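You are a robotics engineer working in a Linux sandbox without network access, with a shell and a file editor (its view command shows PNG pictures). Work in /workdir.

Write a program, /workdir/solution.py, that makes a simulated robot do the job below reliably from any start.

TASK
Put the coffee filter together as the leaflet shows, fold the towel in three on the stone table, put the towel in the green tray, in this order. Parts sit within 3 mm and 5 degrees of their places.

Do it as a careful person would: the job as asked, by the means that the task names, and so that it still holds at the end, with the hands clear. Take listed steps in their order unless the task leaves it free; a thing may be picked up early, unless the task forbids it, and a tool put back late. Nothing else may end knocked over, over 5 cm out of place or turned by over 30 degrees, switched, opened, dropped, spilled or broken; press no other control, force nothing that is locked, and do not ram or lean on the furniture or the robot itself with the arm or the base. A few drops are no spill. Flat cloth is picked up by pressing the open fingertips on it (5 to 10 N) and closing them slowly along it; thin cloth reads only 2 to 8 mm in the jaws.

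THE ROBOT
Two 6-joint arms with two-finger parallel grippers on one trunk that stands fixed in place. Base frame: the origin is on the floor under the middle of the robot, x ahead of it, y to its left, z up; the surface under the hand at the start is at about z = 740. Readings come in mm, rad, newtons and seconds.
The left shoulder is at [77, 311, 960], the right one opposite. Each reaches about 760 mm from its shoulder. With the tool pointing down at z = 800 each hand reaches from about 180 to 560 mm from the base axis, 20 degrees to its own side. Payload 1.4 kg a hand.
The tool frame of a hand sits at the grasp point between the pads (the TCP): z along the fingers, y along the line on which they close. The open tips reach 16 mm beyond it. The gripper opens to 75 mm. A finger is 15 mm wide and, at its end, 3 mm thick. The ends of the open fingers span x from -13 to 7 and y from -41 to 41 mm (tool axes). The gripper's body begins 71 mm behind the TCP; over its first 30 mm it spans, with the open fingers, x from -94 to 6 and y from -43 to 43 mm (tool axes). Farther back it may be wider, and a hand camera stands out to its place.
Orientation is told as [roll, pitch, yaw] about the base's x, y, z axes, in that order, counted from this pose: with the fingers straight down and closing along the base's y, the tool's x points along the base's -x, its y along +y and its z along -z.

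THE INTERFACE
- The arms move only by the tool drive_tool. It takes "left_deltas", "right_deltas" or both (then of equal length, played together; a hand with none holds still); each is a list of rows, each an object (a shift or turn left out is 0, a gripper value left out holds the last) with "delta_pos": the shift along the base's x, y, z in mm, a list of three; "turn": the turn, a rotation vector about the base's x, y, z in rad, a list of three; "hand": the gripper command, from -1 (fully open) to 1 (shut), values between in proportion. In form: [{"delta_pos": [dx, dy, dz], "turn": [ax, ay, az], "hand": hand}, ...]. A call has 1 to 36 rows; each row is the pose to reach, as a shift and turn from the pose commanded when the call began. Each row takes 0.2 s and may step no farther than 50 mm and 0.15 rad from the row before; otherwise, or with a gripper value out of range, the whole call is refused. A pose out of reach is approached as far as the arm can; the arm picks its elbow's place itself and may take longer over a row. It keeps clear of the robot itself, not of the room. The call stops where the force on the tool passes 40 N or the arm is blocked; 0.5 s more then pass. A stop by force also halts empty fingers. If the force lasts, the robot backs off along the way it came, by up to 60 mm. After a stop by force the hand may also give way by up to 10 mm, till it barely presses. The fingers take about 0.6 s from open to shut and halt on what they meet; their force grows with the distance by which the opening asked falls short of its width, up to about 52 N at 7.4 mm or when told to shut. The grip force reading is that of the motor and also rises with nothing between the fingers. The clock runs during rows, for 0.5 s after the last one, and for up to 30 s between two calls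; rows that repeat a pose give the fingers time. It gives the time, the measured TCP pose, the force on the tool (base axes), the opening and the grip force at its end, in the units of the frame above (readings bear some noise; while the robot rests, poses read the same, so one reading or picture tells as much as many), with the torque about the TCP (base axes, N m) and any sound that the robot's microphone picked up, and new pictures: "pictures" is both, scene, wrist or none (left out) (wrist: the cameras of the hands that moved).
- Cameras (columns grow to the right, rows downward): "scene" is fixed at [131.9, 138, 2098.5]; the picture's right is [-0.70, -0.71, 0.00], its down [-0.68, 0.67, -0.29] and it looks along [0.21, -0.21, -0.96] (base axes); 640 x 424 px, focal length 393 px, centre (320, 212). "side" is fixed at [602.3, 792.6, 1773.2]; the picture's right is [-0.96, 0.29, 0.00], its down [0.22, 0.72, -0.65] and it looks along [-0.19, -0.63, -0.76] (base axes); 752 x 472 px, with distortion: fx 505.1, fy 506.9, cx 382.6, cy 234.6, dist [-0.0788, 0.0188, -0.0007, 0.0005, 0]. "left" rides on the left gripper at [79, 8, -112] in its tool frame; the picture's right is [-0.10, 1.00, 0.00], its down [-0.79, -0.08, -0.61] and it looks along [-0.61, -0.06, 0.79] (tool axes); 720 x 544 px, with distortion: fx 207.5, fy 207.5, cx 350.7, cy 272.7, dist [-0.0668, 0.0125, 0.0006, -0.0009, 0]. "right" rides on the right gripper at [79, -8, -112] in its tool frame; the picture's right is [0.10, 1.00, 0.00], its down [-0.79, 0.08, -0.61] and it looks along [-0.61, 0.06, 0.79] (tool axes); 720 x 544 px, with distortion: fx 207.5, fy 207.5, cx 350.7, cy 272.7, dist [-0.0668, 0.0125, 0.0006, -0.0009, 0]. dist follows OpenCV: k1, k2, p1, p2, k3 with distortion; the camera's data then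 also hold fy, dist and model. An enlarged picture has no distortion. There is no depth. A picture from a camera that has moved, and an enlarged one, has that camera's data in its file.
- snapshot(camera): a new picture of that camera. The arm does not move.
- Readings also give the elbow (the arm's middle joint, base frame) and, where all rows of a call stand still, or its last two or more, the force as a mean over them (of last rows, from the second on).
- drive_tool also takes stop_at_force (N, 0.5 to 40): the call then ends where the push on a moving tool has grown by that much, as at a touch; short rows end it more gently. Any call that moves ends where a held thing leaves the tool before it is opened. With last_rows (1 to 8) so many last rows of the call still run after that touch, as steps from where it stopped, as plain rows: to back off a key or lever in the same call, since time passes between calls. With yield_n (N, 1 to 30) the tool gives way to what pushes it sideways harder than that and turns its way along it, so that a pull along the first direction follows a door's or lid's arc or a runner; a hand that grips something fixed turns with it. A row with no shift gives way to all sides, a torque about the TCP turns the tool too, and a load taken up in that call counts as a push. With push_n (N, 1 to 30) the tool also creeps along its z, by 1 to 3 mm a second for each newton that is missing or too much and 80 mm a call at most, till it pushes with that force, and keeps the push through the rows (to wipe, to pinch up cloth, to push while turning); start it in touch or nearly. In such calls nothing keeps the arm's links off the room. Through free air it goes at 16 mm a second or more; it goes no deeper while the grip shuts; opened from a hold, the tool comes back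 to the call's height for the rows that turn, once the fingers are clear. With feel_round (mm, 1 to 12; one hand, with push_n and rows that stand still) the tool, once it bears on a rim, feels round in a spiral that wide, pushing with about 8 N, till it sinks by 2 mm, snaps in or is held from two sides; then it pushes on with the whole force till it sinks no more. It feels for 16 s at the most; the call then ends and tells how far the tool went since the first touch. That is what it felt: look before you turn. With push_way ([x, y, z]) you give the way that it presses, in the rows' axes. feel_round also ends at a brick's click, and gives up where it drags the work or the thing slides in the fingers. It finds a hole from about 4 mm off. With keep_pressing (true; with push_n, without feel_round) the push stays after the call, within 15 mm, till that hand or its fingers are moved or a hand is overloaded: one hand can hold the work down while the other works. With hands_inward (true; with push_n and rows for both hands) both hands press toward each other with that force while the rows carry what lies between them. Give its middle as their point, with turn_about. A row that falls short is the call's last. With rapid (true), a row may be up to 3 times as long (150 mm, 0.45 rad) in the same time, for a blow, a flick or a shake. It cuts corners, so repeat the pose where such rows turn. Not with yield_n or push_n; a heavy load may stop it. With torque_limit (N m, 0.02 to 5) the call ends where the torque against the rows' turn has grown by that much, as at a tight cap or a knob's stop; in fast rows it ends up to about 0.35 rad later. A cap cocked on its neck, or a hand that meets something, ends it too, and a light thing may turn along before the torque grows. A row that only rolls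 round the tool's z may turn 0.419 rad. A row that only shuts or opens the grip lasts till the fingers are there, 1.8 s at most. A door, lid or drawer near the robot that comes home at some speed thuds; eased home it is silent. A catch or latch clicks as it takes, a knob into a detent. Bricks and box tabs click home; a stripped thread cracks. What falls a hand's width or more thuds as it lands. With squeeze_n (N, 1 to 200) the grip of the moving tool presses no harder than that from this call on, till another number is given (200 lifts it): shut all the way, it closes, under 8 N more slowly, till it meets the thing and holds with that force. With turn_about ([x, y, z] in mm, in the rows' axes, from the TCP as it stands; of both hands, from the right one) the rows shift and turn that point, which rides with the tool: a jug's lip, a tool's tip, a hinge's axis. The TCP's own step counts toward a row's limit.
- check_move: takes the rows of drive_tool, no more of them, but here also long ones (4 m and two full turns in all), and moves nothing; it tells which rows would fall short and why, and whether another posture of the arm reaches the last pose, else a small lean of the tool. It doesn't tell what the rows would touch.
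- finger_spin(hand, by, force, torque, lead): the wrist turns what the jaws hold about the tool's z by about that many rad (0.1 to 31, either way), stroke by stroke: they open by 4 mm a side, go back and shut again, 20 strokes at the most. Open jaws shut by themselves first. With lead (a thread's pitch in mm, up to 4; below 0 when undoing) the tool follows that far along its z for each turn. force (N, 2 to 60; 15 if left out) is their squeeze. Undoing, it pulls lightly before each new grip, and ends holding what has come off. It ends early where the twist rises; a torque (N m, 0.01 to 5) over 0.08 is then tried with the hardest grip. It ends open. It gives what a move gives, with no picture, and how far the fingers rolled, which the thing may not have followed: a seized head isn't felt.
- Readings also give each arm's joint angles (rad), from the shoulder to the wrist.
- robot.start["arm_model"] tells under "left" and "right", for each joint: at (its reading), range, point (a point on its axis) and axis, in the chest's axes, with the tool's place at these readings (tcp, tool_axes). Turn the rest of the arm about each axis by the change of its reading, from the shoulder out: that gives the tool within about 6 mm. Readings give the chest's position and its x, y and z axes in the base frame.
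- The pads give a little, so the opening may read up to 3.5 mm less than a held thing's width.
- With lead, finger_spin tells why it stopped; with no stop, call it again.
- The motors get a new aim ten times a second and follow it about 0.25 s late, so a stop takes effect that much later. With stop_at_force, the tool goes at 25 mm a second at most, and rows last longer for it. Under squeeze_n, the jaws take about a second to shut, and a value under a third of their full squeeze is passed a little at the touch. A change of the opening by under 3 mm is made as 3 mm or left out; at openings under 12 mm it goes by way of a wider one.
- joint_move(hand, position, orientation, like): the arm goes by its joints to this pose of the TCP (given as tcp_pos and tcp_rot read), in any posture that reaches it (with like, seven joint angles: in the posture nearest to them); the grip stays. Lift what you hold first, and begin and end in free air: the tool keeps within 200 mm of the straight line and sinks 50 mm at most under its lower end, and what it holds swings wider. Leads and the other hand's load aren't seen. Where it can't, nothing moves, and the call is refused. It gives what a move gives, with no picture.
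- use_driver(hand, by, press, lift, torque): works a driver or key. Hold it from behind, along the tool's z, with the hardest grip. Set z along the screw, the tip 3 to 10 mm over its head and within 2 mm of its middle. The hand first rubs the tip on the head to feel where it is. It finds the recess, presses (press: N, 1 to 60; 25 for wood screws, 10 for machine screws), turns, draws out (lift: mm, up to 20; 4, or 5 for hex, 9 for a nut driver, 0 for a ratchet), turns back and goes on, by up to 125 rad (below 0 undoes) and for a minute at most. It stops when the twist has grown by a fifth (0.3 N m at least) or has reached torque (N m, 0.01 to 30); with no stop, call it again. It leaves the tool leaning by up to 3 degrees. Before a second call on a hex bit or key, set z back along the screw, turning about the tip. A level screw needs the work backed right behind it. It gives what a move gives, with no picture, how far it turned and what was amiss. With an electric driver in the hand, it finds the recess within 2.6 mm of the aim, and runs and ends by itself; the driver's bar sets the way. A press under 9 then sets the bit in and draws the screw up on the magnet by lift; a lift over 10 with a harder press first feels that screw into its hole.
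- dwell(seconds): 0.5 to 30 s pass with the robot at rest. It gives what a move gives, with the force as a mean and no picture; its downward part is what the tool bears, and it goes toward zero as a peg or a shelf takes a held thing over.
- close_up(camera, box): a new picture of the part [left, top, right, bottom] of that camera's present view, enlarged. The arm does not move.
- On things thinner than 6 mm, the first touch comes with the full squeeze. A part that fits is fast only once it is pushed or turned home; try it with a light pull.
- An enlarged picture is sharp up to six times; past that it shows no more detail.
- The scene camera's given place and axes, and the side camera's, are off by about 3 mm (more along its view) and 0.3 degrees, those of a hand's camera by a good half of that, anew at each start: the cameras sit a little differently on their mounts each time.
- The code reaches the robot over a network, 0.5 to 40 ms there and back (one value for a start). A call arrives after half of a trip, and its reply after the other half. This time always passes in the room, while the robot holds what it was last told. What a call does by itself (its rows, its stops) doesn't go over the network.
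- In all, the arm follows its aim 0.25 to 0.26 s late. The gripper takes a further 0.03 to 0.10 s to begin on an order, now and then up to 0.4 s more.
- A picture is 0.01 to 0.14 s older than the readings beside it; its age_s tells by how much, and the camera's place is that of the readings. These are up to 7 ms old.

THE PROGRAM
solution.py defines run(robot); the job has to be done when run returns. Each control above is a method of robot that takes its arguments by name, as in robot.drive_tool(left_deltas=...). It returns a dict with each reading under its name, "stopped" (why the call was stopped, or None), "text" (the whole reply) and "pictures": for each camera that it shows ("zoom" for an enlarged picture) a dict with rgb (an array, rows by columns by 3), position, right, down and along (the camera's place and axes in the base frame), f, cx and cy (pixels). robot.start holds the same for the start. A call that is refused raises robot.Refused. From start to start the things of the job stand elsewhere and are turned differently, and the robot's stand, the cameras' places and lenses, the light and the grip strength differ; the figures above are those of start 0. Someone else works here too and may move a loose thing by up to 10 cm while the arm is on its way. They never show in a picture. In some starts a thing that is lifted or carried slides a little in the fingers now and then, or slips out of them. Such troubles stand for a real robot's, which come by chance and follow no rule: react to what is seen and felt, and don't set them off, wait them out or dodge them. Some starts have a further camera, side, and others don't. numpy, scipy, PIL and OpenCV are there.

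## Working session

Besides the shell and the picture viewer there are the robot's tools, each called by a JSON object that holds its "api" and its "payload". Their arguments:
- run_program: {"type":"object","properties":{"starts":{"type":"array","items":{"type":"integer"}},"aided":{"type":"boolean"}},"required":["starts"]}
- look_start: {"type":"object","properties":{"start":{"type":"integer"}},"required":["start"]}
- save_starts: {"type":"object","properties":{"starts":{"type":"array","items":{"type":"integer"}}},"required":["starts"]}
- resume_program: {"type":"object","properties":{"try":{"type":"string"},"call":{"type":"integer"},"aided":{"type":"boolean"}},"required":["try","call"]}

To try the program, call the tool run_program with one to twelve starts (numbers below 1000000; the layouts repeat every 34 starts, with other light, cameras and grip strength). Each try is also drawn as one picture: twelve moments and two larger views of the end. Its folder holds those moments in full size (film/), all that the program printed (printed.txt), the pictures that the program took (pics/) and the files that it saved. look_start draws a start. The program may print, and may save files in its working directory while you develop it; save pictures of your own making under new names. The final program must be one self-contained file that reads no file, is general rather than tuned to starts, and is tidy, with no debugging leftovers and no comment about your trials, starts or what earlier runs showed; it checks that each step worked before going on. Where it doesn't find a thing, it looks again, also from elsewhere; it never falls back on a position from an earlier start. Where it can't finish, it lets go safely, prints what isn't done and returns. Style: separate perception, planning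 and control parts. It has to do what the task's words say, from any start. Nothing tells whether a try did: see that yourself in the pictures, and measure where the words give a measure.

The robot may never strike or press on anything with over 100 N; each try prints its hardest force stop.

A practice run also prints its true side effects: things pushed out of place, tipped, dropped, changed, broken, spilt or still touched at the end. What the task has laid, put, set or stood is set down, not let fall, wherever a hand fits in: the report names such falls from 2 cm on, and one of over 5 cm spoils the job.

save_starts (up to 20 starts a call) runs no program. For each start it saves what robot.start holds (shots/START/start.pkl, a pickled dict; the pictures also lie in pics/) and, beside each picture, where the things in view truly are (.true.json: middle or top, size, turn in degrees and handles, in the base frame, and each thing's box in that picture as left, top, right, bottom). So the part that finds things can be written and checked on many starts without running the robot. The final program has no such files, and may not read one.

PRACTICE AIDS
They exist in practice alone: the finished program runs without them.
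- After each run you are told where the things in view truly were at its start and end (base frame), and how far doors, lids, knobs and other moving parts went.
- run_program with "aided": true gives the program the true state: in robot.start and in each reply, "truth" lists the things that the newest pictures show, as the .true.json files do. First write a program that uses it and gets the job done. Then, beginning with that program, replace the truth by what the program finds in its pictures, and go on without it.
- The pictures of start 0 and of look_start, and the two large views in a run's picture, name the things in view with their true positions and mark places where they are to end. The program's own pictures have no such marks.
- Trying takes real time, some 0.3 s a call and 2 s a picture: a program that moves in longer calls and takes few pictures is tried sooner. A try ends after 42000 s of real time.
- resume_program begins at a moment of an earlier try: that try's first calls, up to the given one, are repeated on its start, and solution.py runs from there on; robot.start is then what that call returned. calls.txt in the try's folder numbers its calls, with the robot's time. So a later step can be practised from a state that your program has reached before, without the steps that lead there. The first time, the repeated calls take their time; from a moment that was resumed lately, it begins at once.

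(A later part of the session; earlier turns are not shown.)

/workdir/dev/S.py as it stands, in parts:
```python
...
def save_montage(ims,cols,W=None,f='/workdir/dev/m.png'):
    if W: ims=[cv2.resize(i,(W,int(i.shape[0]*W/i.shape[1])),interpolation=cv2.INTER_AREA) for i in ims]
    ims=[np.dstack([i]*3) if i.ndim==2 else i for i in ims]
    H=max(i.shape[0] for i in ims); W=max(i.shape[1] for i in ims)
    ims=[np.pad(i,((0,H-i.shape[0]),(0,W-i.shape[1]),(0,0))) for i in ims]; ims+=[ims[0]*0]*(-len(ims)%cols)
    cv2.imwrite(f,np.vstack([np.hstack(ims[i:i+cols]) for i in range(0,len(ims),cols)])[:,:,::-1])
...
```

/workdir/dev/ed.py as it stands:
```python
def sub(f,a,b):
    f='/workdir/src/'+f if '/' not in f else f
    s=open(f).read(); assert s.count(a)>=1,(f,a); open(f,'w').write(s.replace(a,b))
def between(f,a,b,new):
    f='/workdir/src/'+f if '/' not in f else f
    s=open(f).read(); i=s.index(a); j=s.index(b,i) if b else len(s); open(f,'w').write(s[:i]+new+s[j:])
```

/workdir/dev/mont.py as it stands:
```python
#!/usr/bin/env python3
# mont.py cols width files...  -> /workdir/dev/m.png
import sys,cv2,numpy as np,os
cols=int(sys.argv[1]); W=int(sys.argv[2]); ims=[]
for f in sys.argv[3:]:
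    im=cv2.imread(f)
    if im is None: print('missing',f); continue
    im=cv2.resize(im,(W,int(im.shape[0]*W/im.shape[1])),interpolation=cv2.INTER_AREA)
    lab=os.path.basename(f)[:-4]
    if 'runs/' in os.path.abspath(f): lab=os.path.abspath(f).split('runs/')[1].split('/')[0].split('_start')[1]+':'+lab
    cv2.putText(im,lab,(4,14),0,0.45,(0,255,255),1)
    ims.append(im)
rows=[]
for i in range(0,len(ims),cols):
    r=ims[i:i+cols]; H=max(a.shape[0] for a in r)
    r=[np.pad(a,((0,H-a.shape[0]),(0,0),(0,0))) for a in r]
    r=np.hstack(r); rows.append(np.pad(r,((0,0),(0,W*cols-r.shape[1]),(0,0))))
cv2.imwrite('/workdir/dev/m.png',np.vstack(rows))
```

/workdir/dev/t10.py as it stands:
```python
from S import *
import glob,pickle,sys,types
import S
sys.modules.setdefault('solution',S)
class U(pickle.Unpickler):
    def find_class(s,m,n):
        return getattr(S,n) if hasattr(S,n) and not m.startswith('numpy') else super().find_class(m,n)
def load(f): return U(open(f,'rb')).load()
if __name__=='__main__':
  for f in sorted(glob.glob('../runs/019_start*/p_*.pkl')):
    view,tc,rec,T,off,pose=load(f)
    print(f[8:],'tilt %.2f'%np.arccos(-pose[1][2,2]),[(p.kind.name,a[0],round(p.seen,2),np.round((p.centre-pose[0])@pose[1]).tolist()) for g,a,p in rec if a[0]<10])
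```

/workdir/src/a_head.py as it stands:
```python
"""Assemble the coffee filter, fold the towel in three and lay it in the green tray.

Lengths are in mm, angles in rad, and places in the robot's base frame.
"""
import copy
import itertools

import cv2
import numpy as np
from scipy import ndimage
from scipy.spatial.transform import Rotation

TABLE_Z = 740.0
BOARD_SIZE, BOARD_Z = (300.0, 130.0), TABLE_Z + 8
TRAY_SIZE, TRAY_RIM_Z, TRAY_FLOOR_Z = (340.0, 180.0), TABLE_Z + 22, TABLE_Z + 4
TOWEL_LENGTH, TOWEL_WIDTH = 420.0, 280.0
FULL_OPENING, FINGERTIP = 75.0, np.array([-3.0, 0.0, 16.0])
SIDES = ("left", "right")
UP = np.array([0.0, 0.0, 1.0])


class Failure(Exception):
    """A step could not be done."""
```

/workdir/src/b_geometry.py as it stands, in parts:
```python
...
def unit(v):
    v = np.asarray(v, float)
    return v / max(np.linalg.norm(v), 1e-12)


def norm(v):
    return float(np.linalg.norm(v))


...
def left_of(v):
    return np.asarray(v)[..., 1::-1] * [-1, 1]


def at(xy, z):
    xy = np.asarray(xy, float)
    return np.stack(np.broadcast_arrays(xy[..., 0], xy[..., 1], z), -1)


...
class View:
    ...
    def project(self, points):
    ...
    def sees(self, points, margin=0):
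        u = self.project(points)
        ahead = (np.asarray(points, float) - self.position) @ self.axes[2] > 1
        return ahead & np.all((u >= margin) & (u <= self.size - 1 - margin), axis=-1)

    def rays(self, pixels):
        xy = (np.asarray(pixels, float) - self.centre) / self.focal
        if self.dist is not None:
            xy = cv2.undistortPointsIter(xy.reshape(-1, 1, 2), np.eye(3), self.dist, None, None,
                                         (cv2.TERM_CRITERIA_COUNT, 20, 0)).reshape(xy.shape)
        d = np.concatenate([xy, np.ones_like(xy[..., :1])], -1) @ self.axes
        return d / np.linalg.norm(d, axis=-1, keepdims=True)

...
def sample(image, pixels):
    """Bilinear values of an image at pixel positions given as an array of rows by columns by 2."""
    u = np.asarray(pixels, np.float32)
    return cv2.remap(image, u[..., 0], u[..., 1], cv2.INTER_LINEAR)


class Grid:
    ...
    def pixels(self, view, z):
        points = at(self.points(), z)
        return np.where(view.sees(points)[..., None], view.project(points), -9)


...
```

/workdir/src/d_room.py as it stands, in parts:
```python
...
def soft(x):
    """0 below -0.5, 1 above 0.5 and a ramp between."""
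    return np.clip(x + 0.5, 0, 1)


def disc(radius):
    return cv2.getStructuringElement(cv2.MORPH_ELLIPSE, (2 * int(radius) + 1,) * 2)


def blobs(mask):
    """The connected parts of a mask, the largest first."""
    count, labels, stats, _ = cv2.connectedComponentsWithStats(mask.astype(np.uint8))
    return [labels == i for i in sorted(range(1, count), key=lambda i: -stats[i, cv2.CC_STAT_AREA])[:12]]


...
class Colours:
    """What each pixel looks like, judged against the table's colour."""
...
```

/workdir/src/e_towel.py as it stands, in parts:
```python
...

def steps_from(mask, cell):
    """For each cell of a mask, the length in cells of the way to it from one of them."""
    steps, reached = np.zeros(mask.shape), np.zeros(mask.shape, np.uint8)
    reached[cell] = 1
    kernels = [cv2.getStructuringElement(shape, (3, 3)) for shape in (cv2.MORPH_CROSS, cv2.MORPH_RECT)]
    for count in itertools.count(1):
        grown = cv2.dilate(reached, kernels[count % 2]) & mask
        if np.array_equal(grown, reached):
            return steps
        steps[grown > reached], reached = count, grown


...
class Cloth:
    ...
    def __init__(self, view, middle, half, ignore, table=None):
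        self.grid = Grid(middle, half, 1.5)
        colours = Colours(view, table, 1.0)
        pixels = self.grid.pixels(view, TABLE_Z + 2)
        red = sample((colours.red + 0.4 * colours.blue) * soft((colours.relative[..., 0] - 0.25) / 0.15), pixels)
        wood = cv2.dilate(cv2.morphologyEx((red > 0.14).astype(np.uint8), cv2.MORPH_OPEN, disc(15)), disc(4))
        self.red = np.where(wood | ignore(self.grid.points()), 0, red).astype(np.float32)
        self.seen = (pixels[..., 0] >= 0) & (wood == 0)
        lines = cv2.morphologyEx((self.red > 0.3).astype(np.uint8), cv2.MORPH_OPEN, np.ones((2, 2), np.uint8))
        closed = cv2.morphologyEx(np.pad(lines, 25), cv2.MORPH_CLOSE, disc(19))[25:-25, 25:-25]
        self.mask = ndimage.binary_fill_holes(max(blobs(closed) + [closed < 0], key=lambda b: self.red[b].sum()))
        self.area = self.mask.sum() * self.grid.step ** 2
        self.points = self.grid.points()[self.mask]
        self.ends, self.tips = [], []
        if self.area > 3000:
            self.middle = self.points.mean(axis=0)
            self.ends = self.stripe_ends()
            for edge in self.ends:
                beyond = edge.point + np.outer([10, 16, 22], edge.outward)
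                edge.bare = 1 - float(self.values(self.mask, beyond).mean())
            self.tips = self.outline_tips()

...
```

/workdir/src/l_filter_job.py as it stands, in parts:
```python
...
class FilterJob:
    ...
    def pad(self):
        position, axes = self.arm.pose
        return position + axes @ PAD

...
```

View /workdir/dev/m.png

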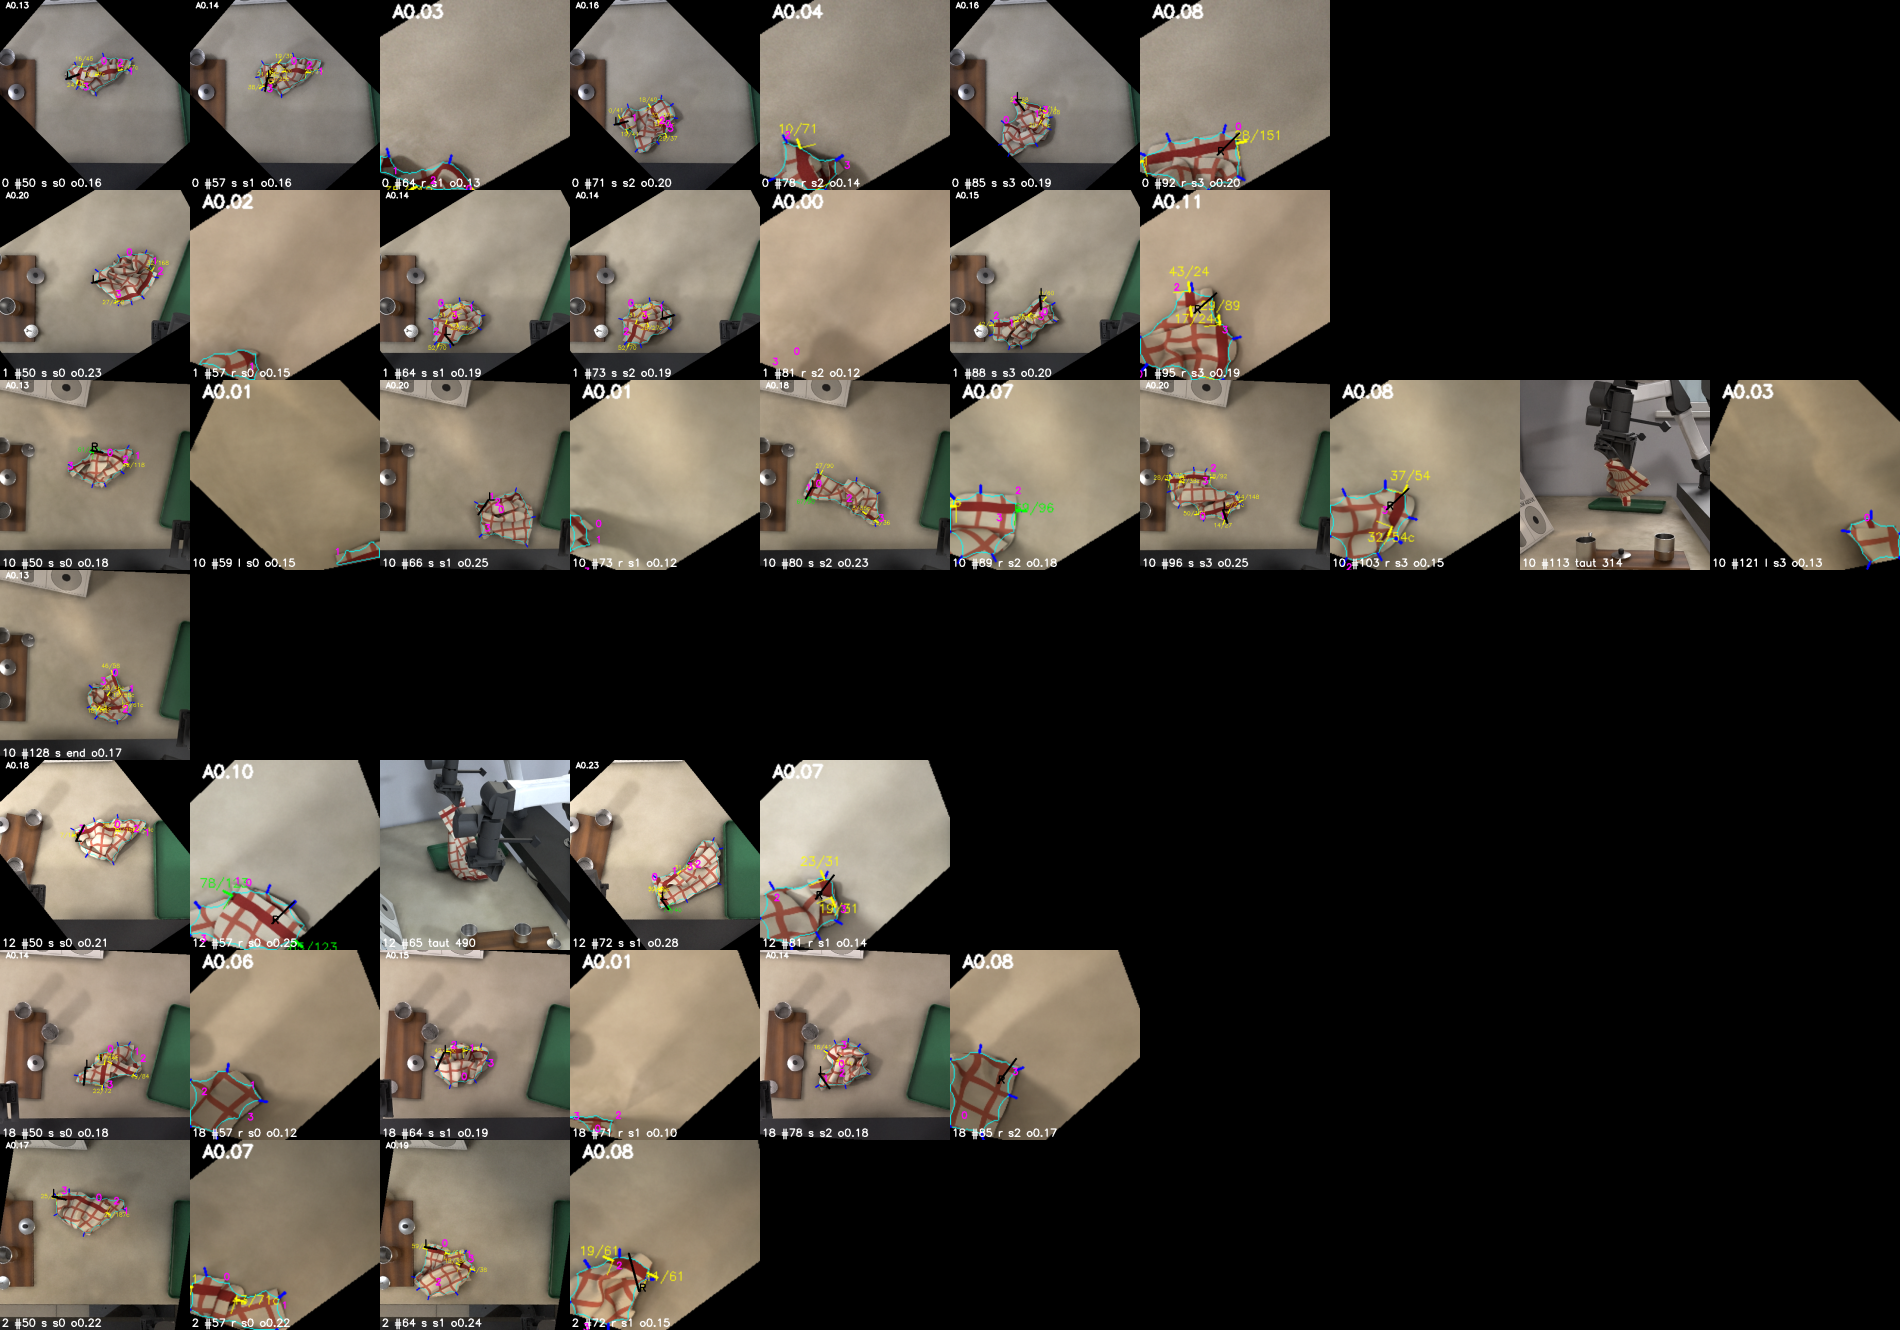

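```bash
cd /workdir && python3 - <<'E'
import glob,re,numpy as np
S=[];Lg=[];D=[]
for f in glob.glob('runs/*/log.txt'):
    for l in open(f):
        if l.startswith(('LOOK','HANG')):
            m=re.search(r'\[\[.*?\]\]',l)
            if not m: continue
            try: C=np.array(eval(m.group(0)),float)
            except Exception: continue
            if C.shape!=(4,3): continue
            d=lambda i,j:np.linalg.norm(C[i]-C[j])
            S+=[(d(0,1),f),(d(2,3),f)];Lg+=[(d(1,2),f),(d(3,0),f)];D+=[(d(0,2),f),(d(1,3),f)]
for n,A in (('short',S),('long',Lg),('diag',D)):
    print(n,[(int(a),f[5:-8]) for a,f in sorted(A)[::-1][:10]])
E
grep -h -E "^(HANG|LOOK)" runs/024_start2/log.txt | cut -c1-200; grep -h LOOK runs/012_start2/log.txt | cut -c1-160 | tail -3; python3 -c "
import json,glob
for f in glob.glob('/workdir/shots/0/pics/*scene*.true.json'):
    print([t for t in json.load(open(f))['things'] if 'towel' in t['name']])"
```

```text
short [(281, '016_start1'), (276, '012_start2'), (276, '012_start2'), (274, '015_start2'), (274, '015_start2'), (268, '016_start21'), (265, '015_start2'), (265, '012_start2'), (265, '016_start1'), (262, '015_start2')]
long [(383, '016_start1'), (365, '024_start2'), (365, '024_start2'), (363, '024_start2'), (359, '024_start2'), (359, '024_start2'), (348, '024_start2'), (348, '016_start4'), (347, '024_start2'), (347, '024_start12')]
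diag [(442, '024_start2'), (441, '024_start2'), (441, '024_start2'), (431, '016_start7'), (431, '024_start12'), (429, '024_start12'), (429, '024_start2'), (428, '024_start2'), (425, '024_start12'), (392, '016_start5')]
LOOK #50 scene  [[9, 1, 1], [-32, -95, 1], [0, -60, 29], [30, 122, 1]] [122, 105, 55, 187] 0.22 806.0 hems 0
HANG hang left op 3.1 near 3 13 [[-69, 72, -342], [-42, -59, -430], [83, -29, -205], [-7, -8, 7]]
HANG turned left op 3.4 near 3 11 [[-79, 51, -348], [-29, -63, -432], [91, -22, -203], [-4, -8, 5]]
HANG grasped right op 1.9 near 2 37 [[137, 52, -160], [23, 115, -244], [-33, 4, -15], [46, 59, 194]]
HANG hem left op 3.4 near 3 17 [[-50, 7, -350], [48, -212, -367], [-24, -199, -26], [-11, -10, 7]]
HANG hem right op 1.9 near 2 36 [[-36, 212, -323], [35, -18, -340], [-36, 3, 0], [0, 188, 34]]
LOOK #84 scene held [[-87, 111, 1], [-55, -89, 1], [-309, -103, 147], [-279, 86, 133]] [234, 204, 293, 193] 0.51 893.0 hems 0
LOOK #90 scene f1 [[-92, 159, 1], [-43, -63, 1], [-104, -89, 11], [-176, 129, 9]] [89, 228, 67, 231] 0.51 771.0 hems 0
LOOK #111 pair [[455, 140, 741], [513, -130, 745], [295, -176, 770], [301, 50, 742]] [178, 276, 224, 227] 0.63 775.0 
LOOK #122 pair [[463, 139, 741], [513, -133, 748], [295, -170, 773], [308, 56, 742]] [175, 276, 222, 228] 0.63 775.0 
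LOOK #138 end [[293, 54, 762], [296, -166, 757], [544, -235, 741], [562, 30, 741]] [270, 220, 257, 265] 0.77 784.0 
[{'name': 'towel', 'centre': [470.0, -72.0, 768.0], 'corners': [[420.0, -24.0, 743.0], [473.0, -181.0, 741.0], [517.0, -191.0, 756.0], [469.0, 38.0, 743.0]], 'top_z': 834.0, 'own_corners': [[510.0, -87.0, 741.0], [473.0, -181.0, 741.0], [502.0, -144.0, 776.0], [420.0, -24.0, 743.0]], 'lies_open': 0.16, 'box': [272, 195, 311, 240]}, {'name': 'towel tray', 'top': [346.0, -455.0, 744.0], 'size': [174.0, 334.0], 'yaw': -83.0}]
```

```bash
cd /workdir && python3 dev/mont.py 3 600 $(ls runs/024_start2/top_*.png | tail -3) && ls runs/024_start2/top_*
```

```text
runs/024_start2/top_050.png
runs/024_start2/top_057.png
runs/024_start2/top_060.png
runs/024_start2/top_063.png
runs/024_start2/top_068.png
runs/024_start2/top_071.png
runs/024_start2/top_074.png
runs/024_start2/top_081.png
runs/024_start2/top_084.png
runs/024_start2/top_090.png
```

View /workdir/dev/m.png

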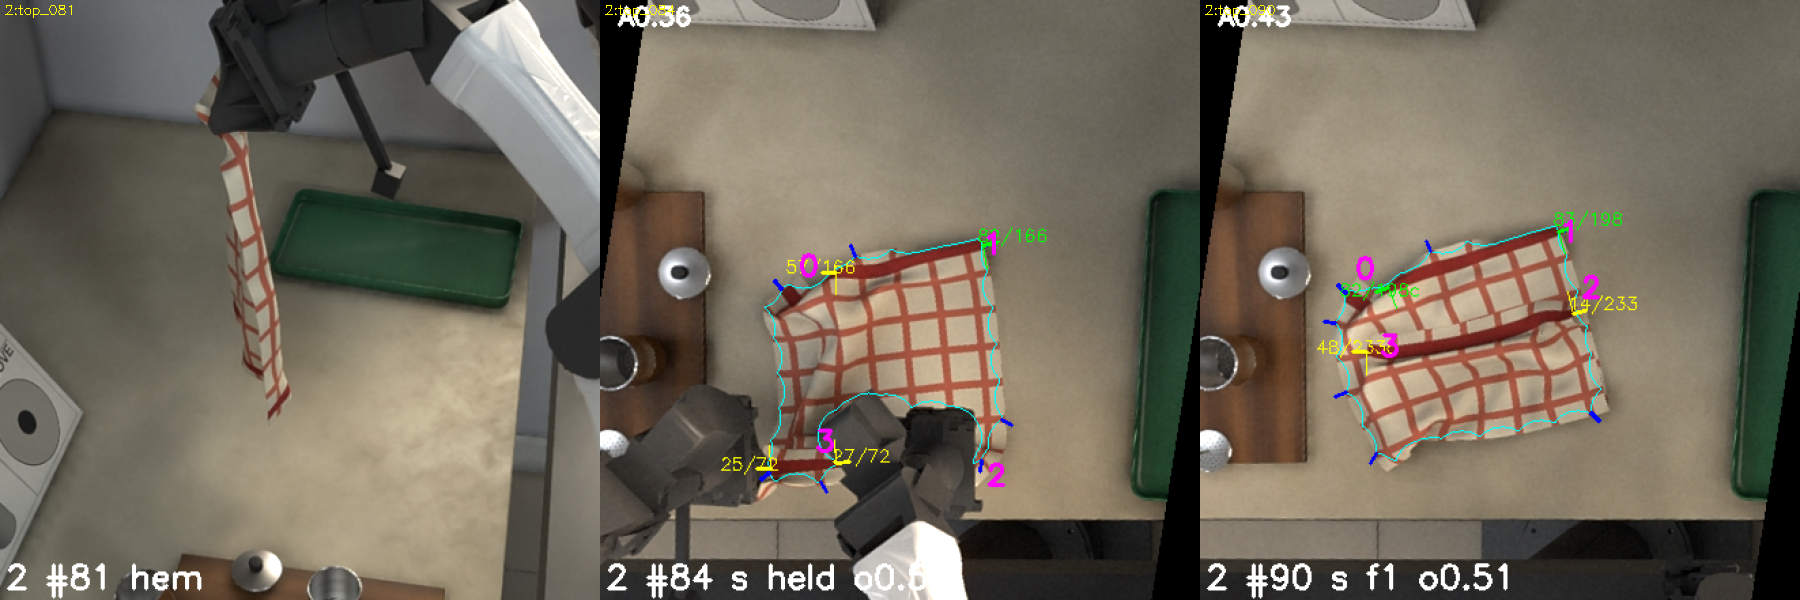

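```bash
cd /workdir/dev && python3 - <<'E'
from t10 import *
ims=[]
for f in sorted(glob.glob('../runs/024_start2/air_*.pkl'))[:3]+sorted(glob.glob('../runs/024_start12/air_*.pkl'))[:3]:
    v,C,poses,tc,slabs=load(f)
    tip=poses['left'][0]+poses['left'][1]@FINGERTIP
    d=unit((tip-v.position)[:2]); s=left_of(d)
    u,z=np.meshgrid(np.arange(120,-120,-.8),np.arange(tip[2]+20,tip[2]-500,-.8))
    P=at(tip[:2]+u[...,None]*s,z)
    im=np.clip(sample(v.rgb,v.project(P))*1.3,0,255).astype(np.uint8).copy()
    for i,p in enumerate(C):
        r=p-v.position; q=v.position+r*((tip-v.position)[:2]@d)/(r[:2]@d)
        cv2.putText(im,str(i),(int((120-(q-tip)[:2]@s)/.8),int((tip[2]+20-q[2])/.8)),0,.6,(0,0,255),2)
    ims.append(im)
save_montage(ims,6)
E
```

```text
(no output)
```

View /workdir/dev/m.png

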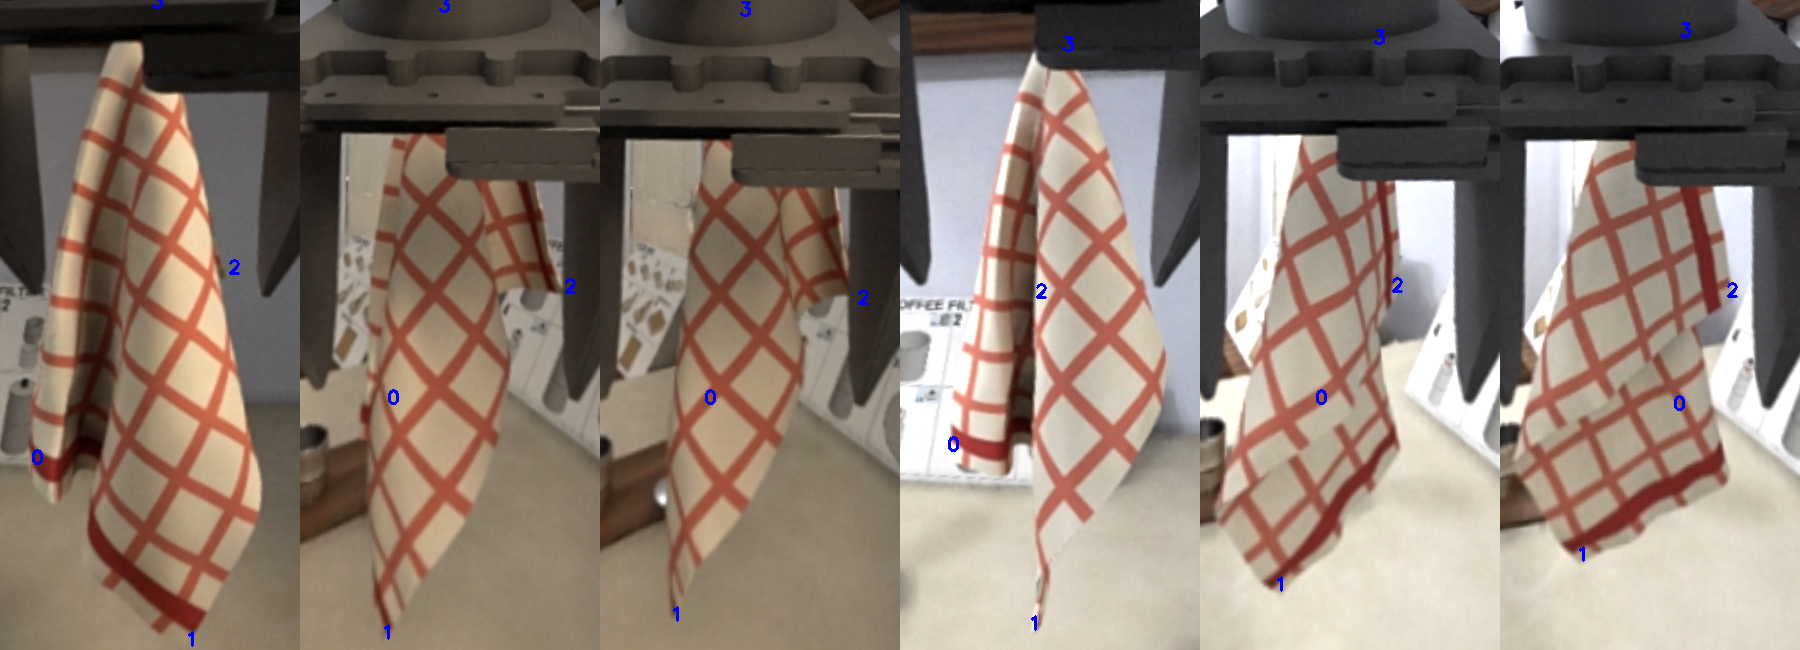

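```bash
cd /workdir && cd dev && python3 - <<'E'
from ed import *
sub('a_head.py','420.0, 280.0','380.0, 280.0')
sub('b_geometry.py','''        points = at(self.points(), z)
        return np.where(view.sees(points)[..., None], view.project(points), -9)
''','''        return view.pixels(at(self.points(), z))
''')
sub('b_geometry.py','''    def rays(self, pixels):''','''    def pixels(self, points):
        """Where the points show; outside the picture for those that do not."""
        return np.where(self.sees(points)[..., None], self.project(points), -9)

    def rays(self, pixels):''')
sub('e_towel.py','''def steps_from(''','''def redness(view, points, table=None):
    """How red the picture is at a map of points 1.5 mm apart, with broad red faces such as wood left out."""
    colours = Colours(view, table, 1.0)
    red = sample((colours.red + 0.4 * colours.blue) * soft((colours.relative[..., 0] - 0.25) / 0.15),
                 view.pixels(points))
    wood = cv2.dilate(cv2.morphologyEx((red > 0.14).astype(np.uint8), cv2.MORPH_OPEN, disc(15)), disc(4))
    return np.where(wood, 0, red).astype(np.float32)


def towel_mask(red):
    """The patch of a redness map that the towel's lines cover."""
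    lines = cv2.morphologyEx((red > 0.3).astype(np.uint8), cv2.MORPH_OPEN, np.ones((2, 2), np.uint8))
    closed = cv2.morphologyEx(np.pad(lines, 25), cv2.MORPH_CLOSE, disc(19))[25:-25, 25:-25]
    return ndimage.binary_fill_holes(max(blobs(closed) + [closed < 0], key=lambda blob: red[blob].sum()))


def hang_length(view, tip, table):
    """How far the towel hangs below the fingertips, in a picture from the side."""
    aside, drop = np.meshgrid(np.arange(-120, 121, 1.5), np.arange(0, 500, 1.5))
    points = at(tip[:2] + aside[..., None] * left_of(unit((tip - view.position)[:2])), tip[2] - drop)
    return float(drop[towel_mask(redness(view, points, table))].max(initial=0))


def steps_from(''')
between('e_towel.py','        colours = Colours(view, table, 1.0)\n        pixels = self.grid','        self.area =','''        self.red = redness(view, at(self.grid.points(), TABLE_Z + 2), table) * ~ignore(self.grid.points())
        self.mask = towel_mask(self.red)
''')
E
grep -n "\.seen" ../src/e_towel.py ../src/m_*.py ../src/fb*.py; python3 - <<'E'
from t10 import *
ims=[]
for f in sorted(glob.glob('../runs/024_start*/air_*.pkl')):
    v,C,poses,tc,slabs=load(f)
    tips={s:poses[s][0]+poses[s][1]@FINGERTIP for s in SIDES}
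    h=max(SIDES,key=lambda s:tips[s][2]); tip=tips[h]; d=norm((tip-v.position)[:2])
    if d<250 or tip[2]<1200: continue
    L=hang_length(v,tip,tc); print(f[8:],h,'d %d'%d,'est %d true %d'%(L,tip[2]-C[:,2].min()))
E
```

```text
024_start12/air_059.pkl left d 350 est 400 true 433
024_start12/air_062.pkl left d 339 est 448 true 433
024_start12/air_067.pkl left d 340 est 421 true 435
024_start12/air_071.pkl left d 287 est 403 true 435
024_start18/air_061.pkl left d 345 est 262 true 279
024_start18/air_064.pkl left d 332 est 282 true 280
024_start2/air_060.pkl left d 339 est 486 true 429
024_start2/air_063.pkl left d 336 est 480 true 428
024_start2/air_068.pkl left d 338 est 423 true 432
024_start2/air_071.pkl left d 359 est 427 true 431
024_start3/air_060.pkl left d 342 est 291 true 325
024_start3/air_063.pkl left d 340 est 304 true 325
024_start3/air_066.pkl left d 335 est 318 true 327
024_start4/air_060.pkl left d 342 est 339 true 336
024_start4/air_063.pkl left d 334 est 343 true 335
024_start4/air_066.pkl left d 337 est 352 true 336
024_start4/air_070.pkl left d 281 est 330 true 337
024_start7/air_060.pkl left d 343 est 328 true 337
024_start7/air_063.pkl left d 343 est 337 true 336
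024_start7/air_066.pkl left d 337 est 369 true 337
024_start7/air_070.pkl left d 293 est 310 true 337
```

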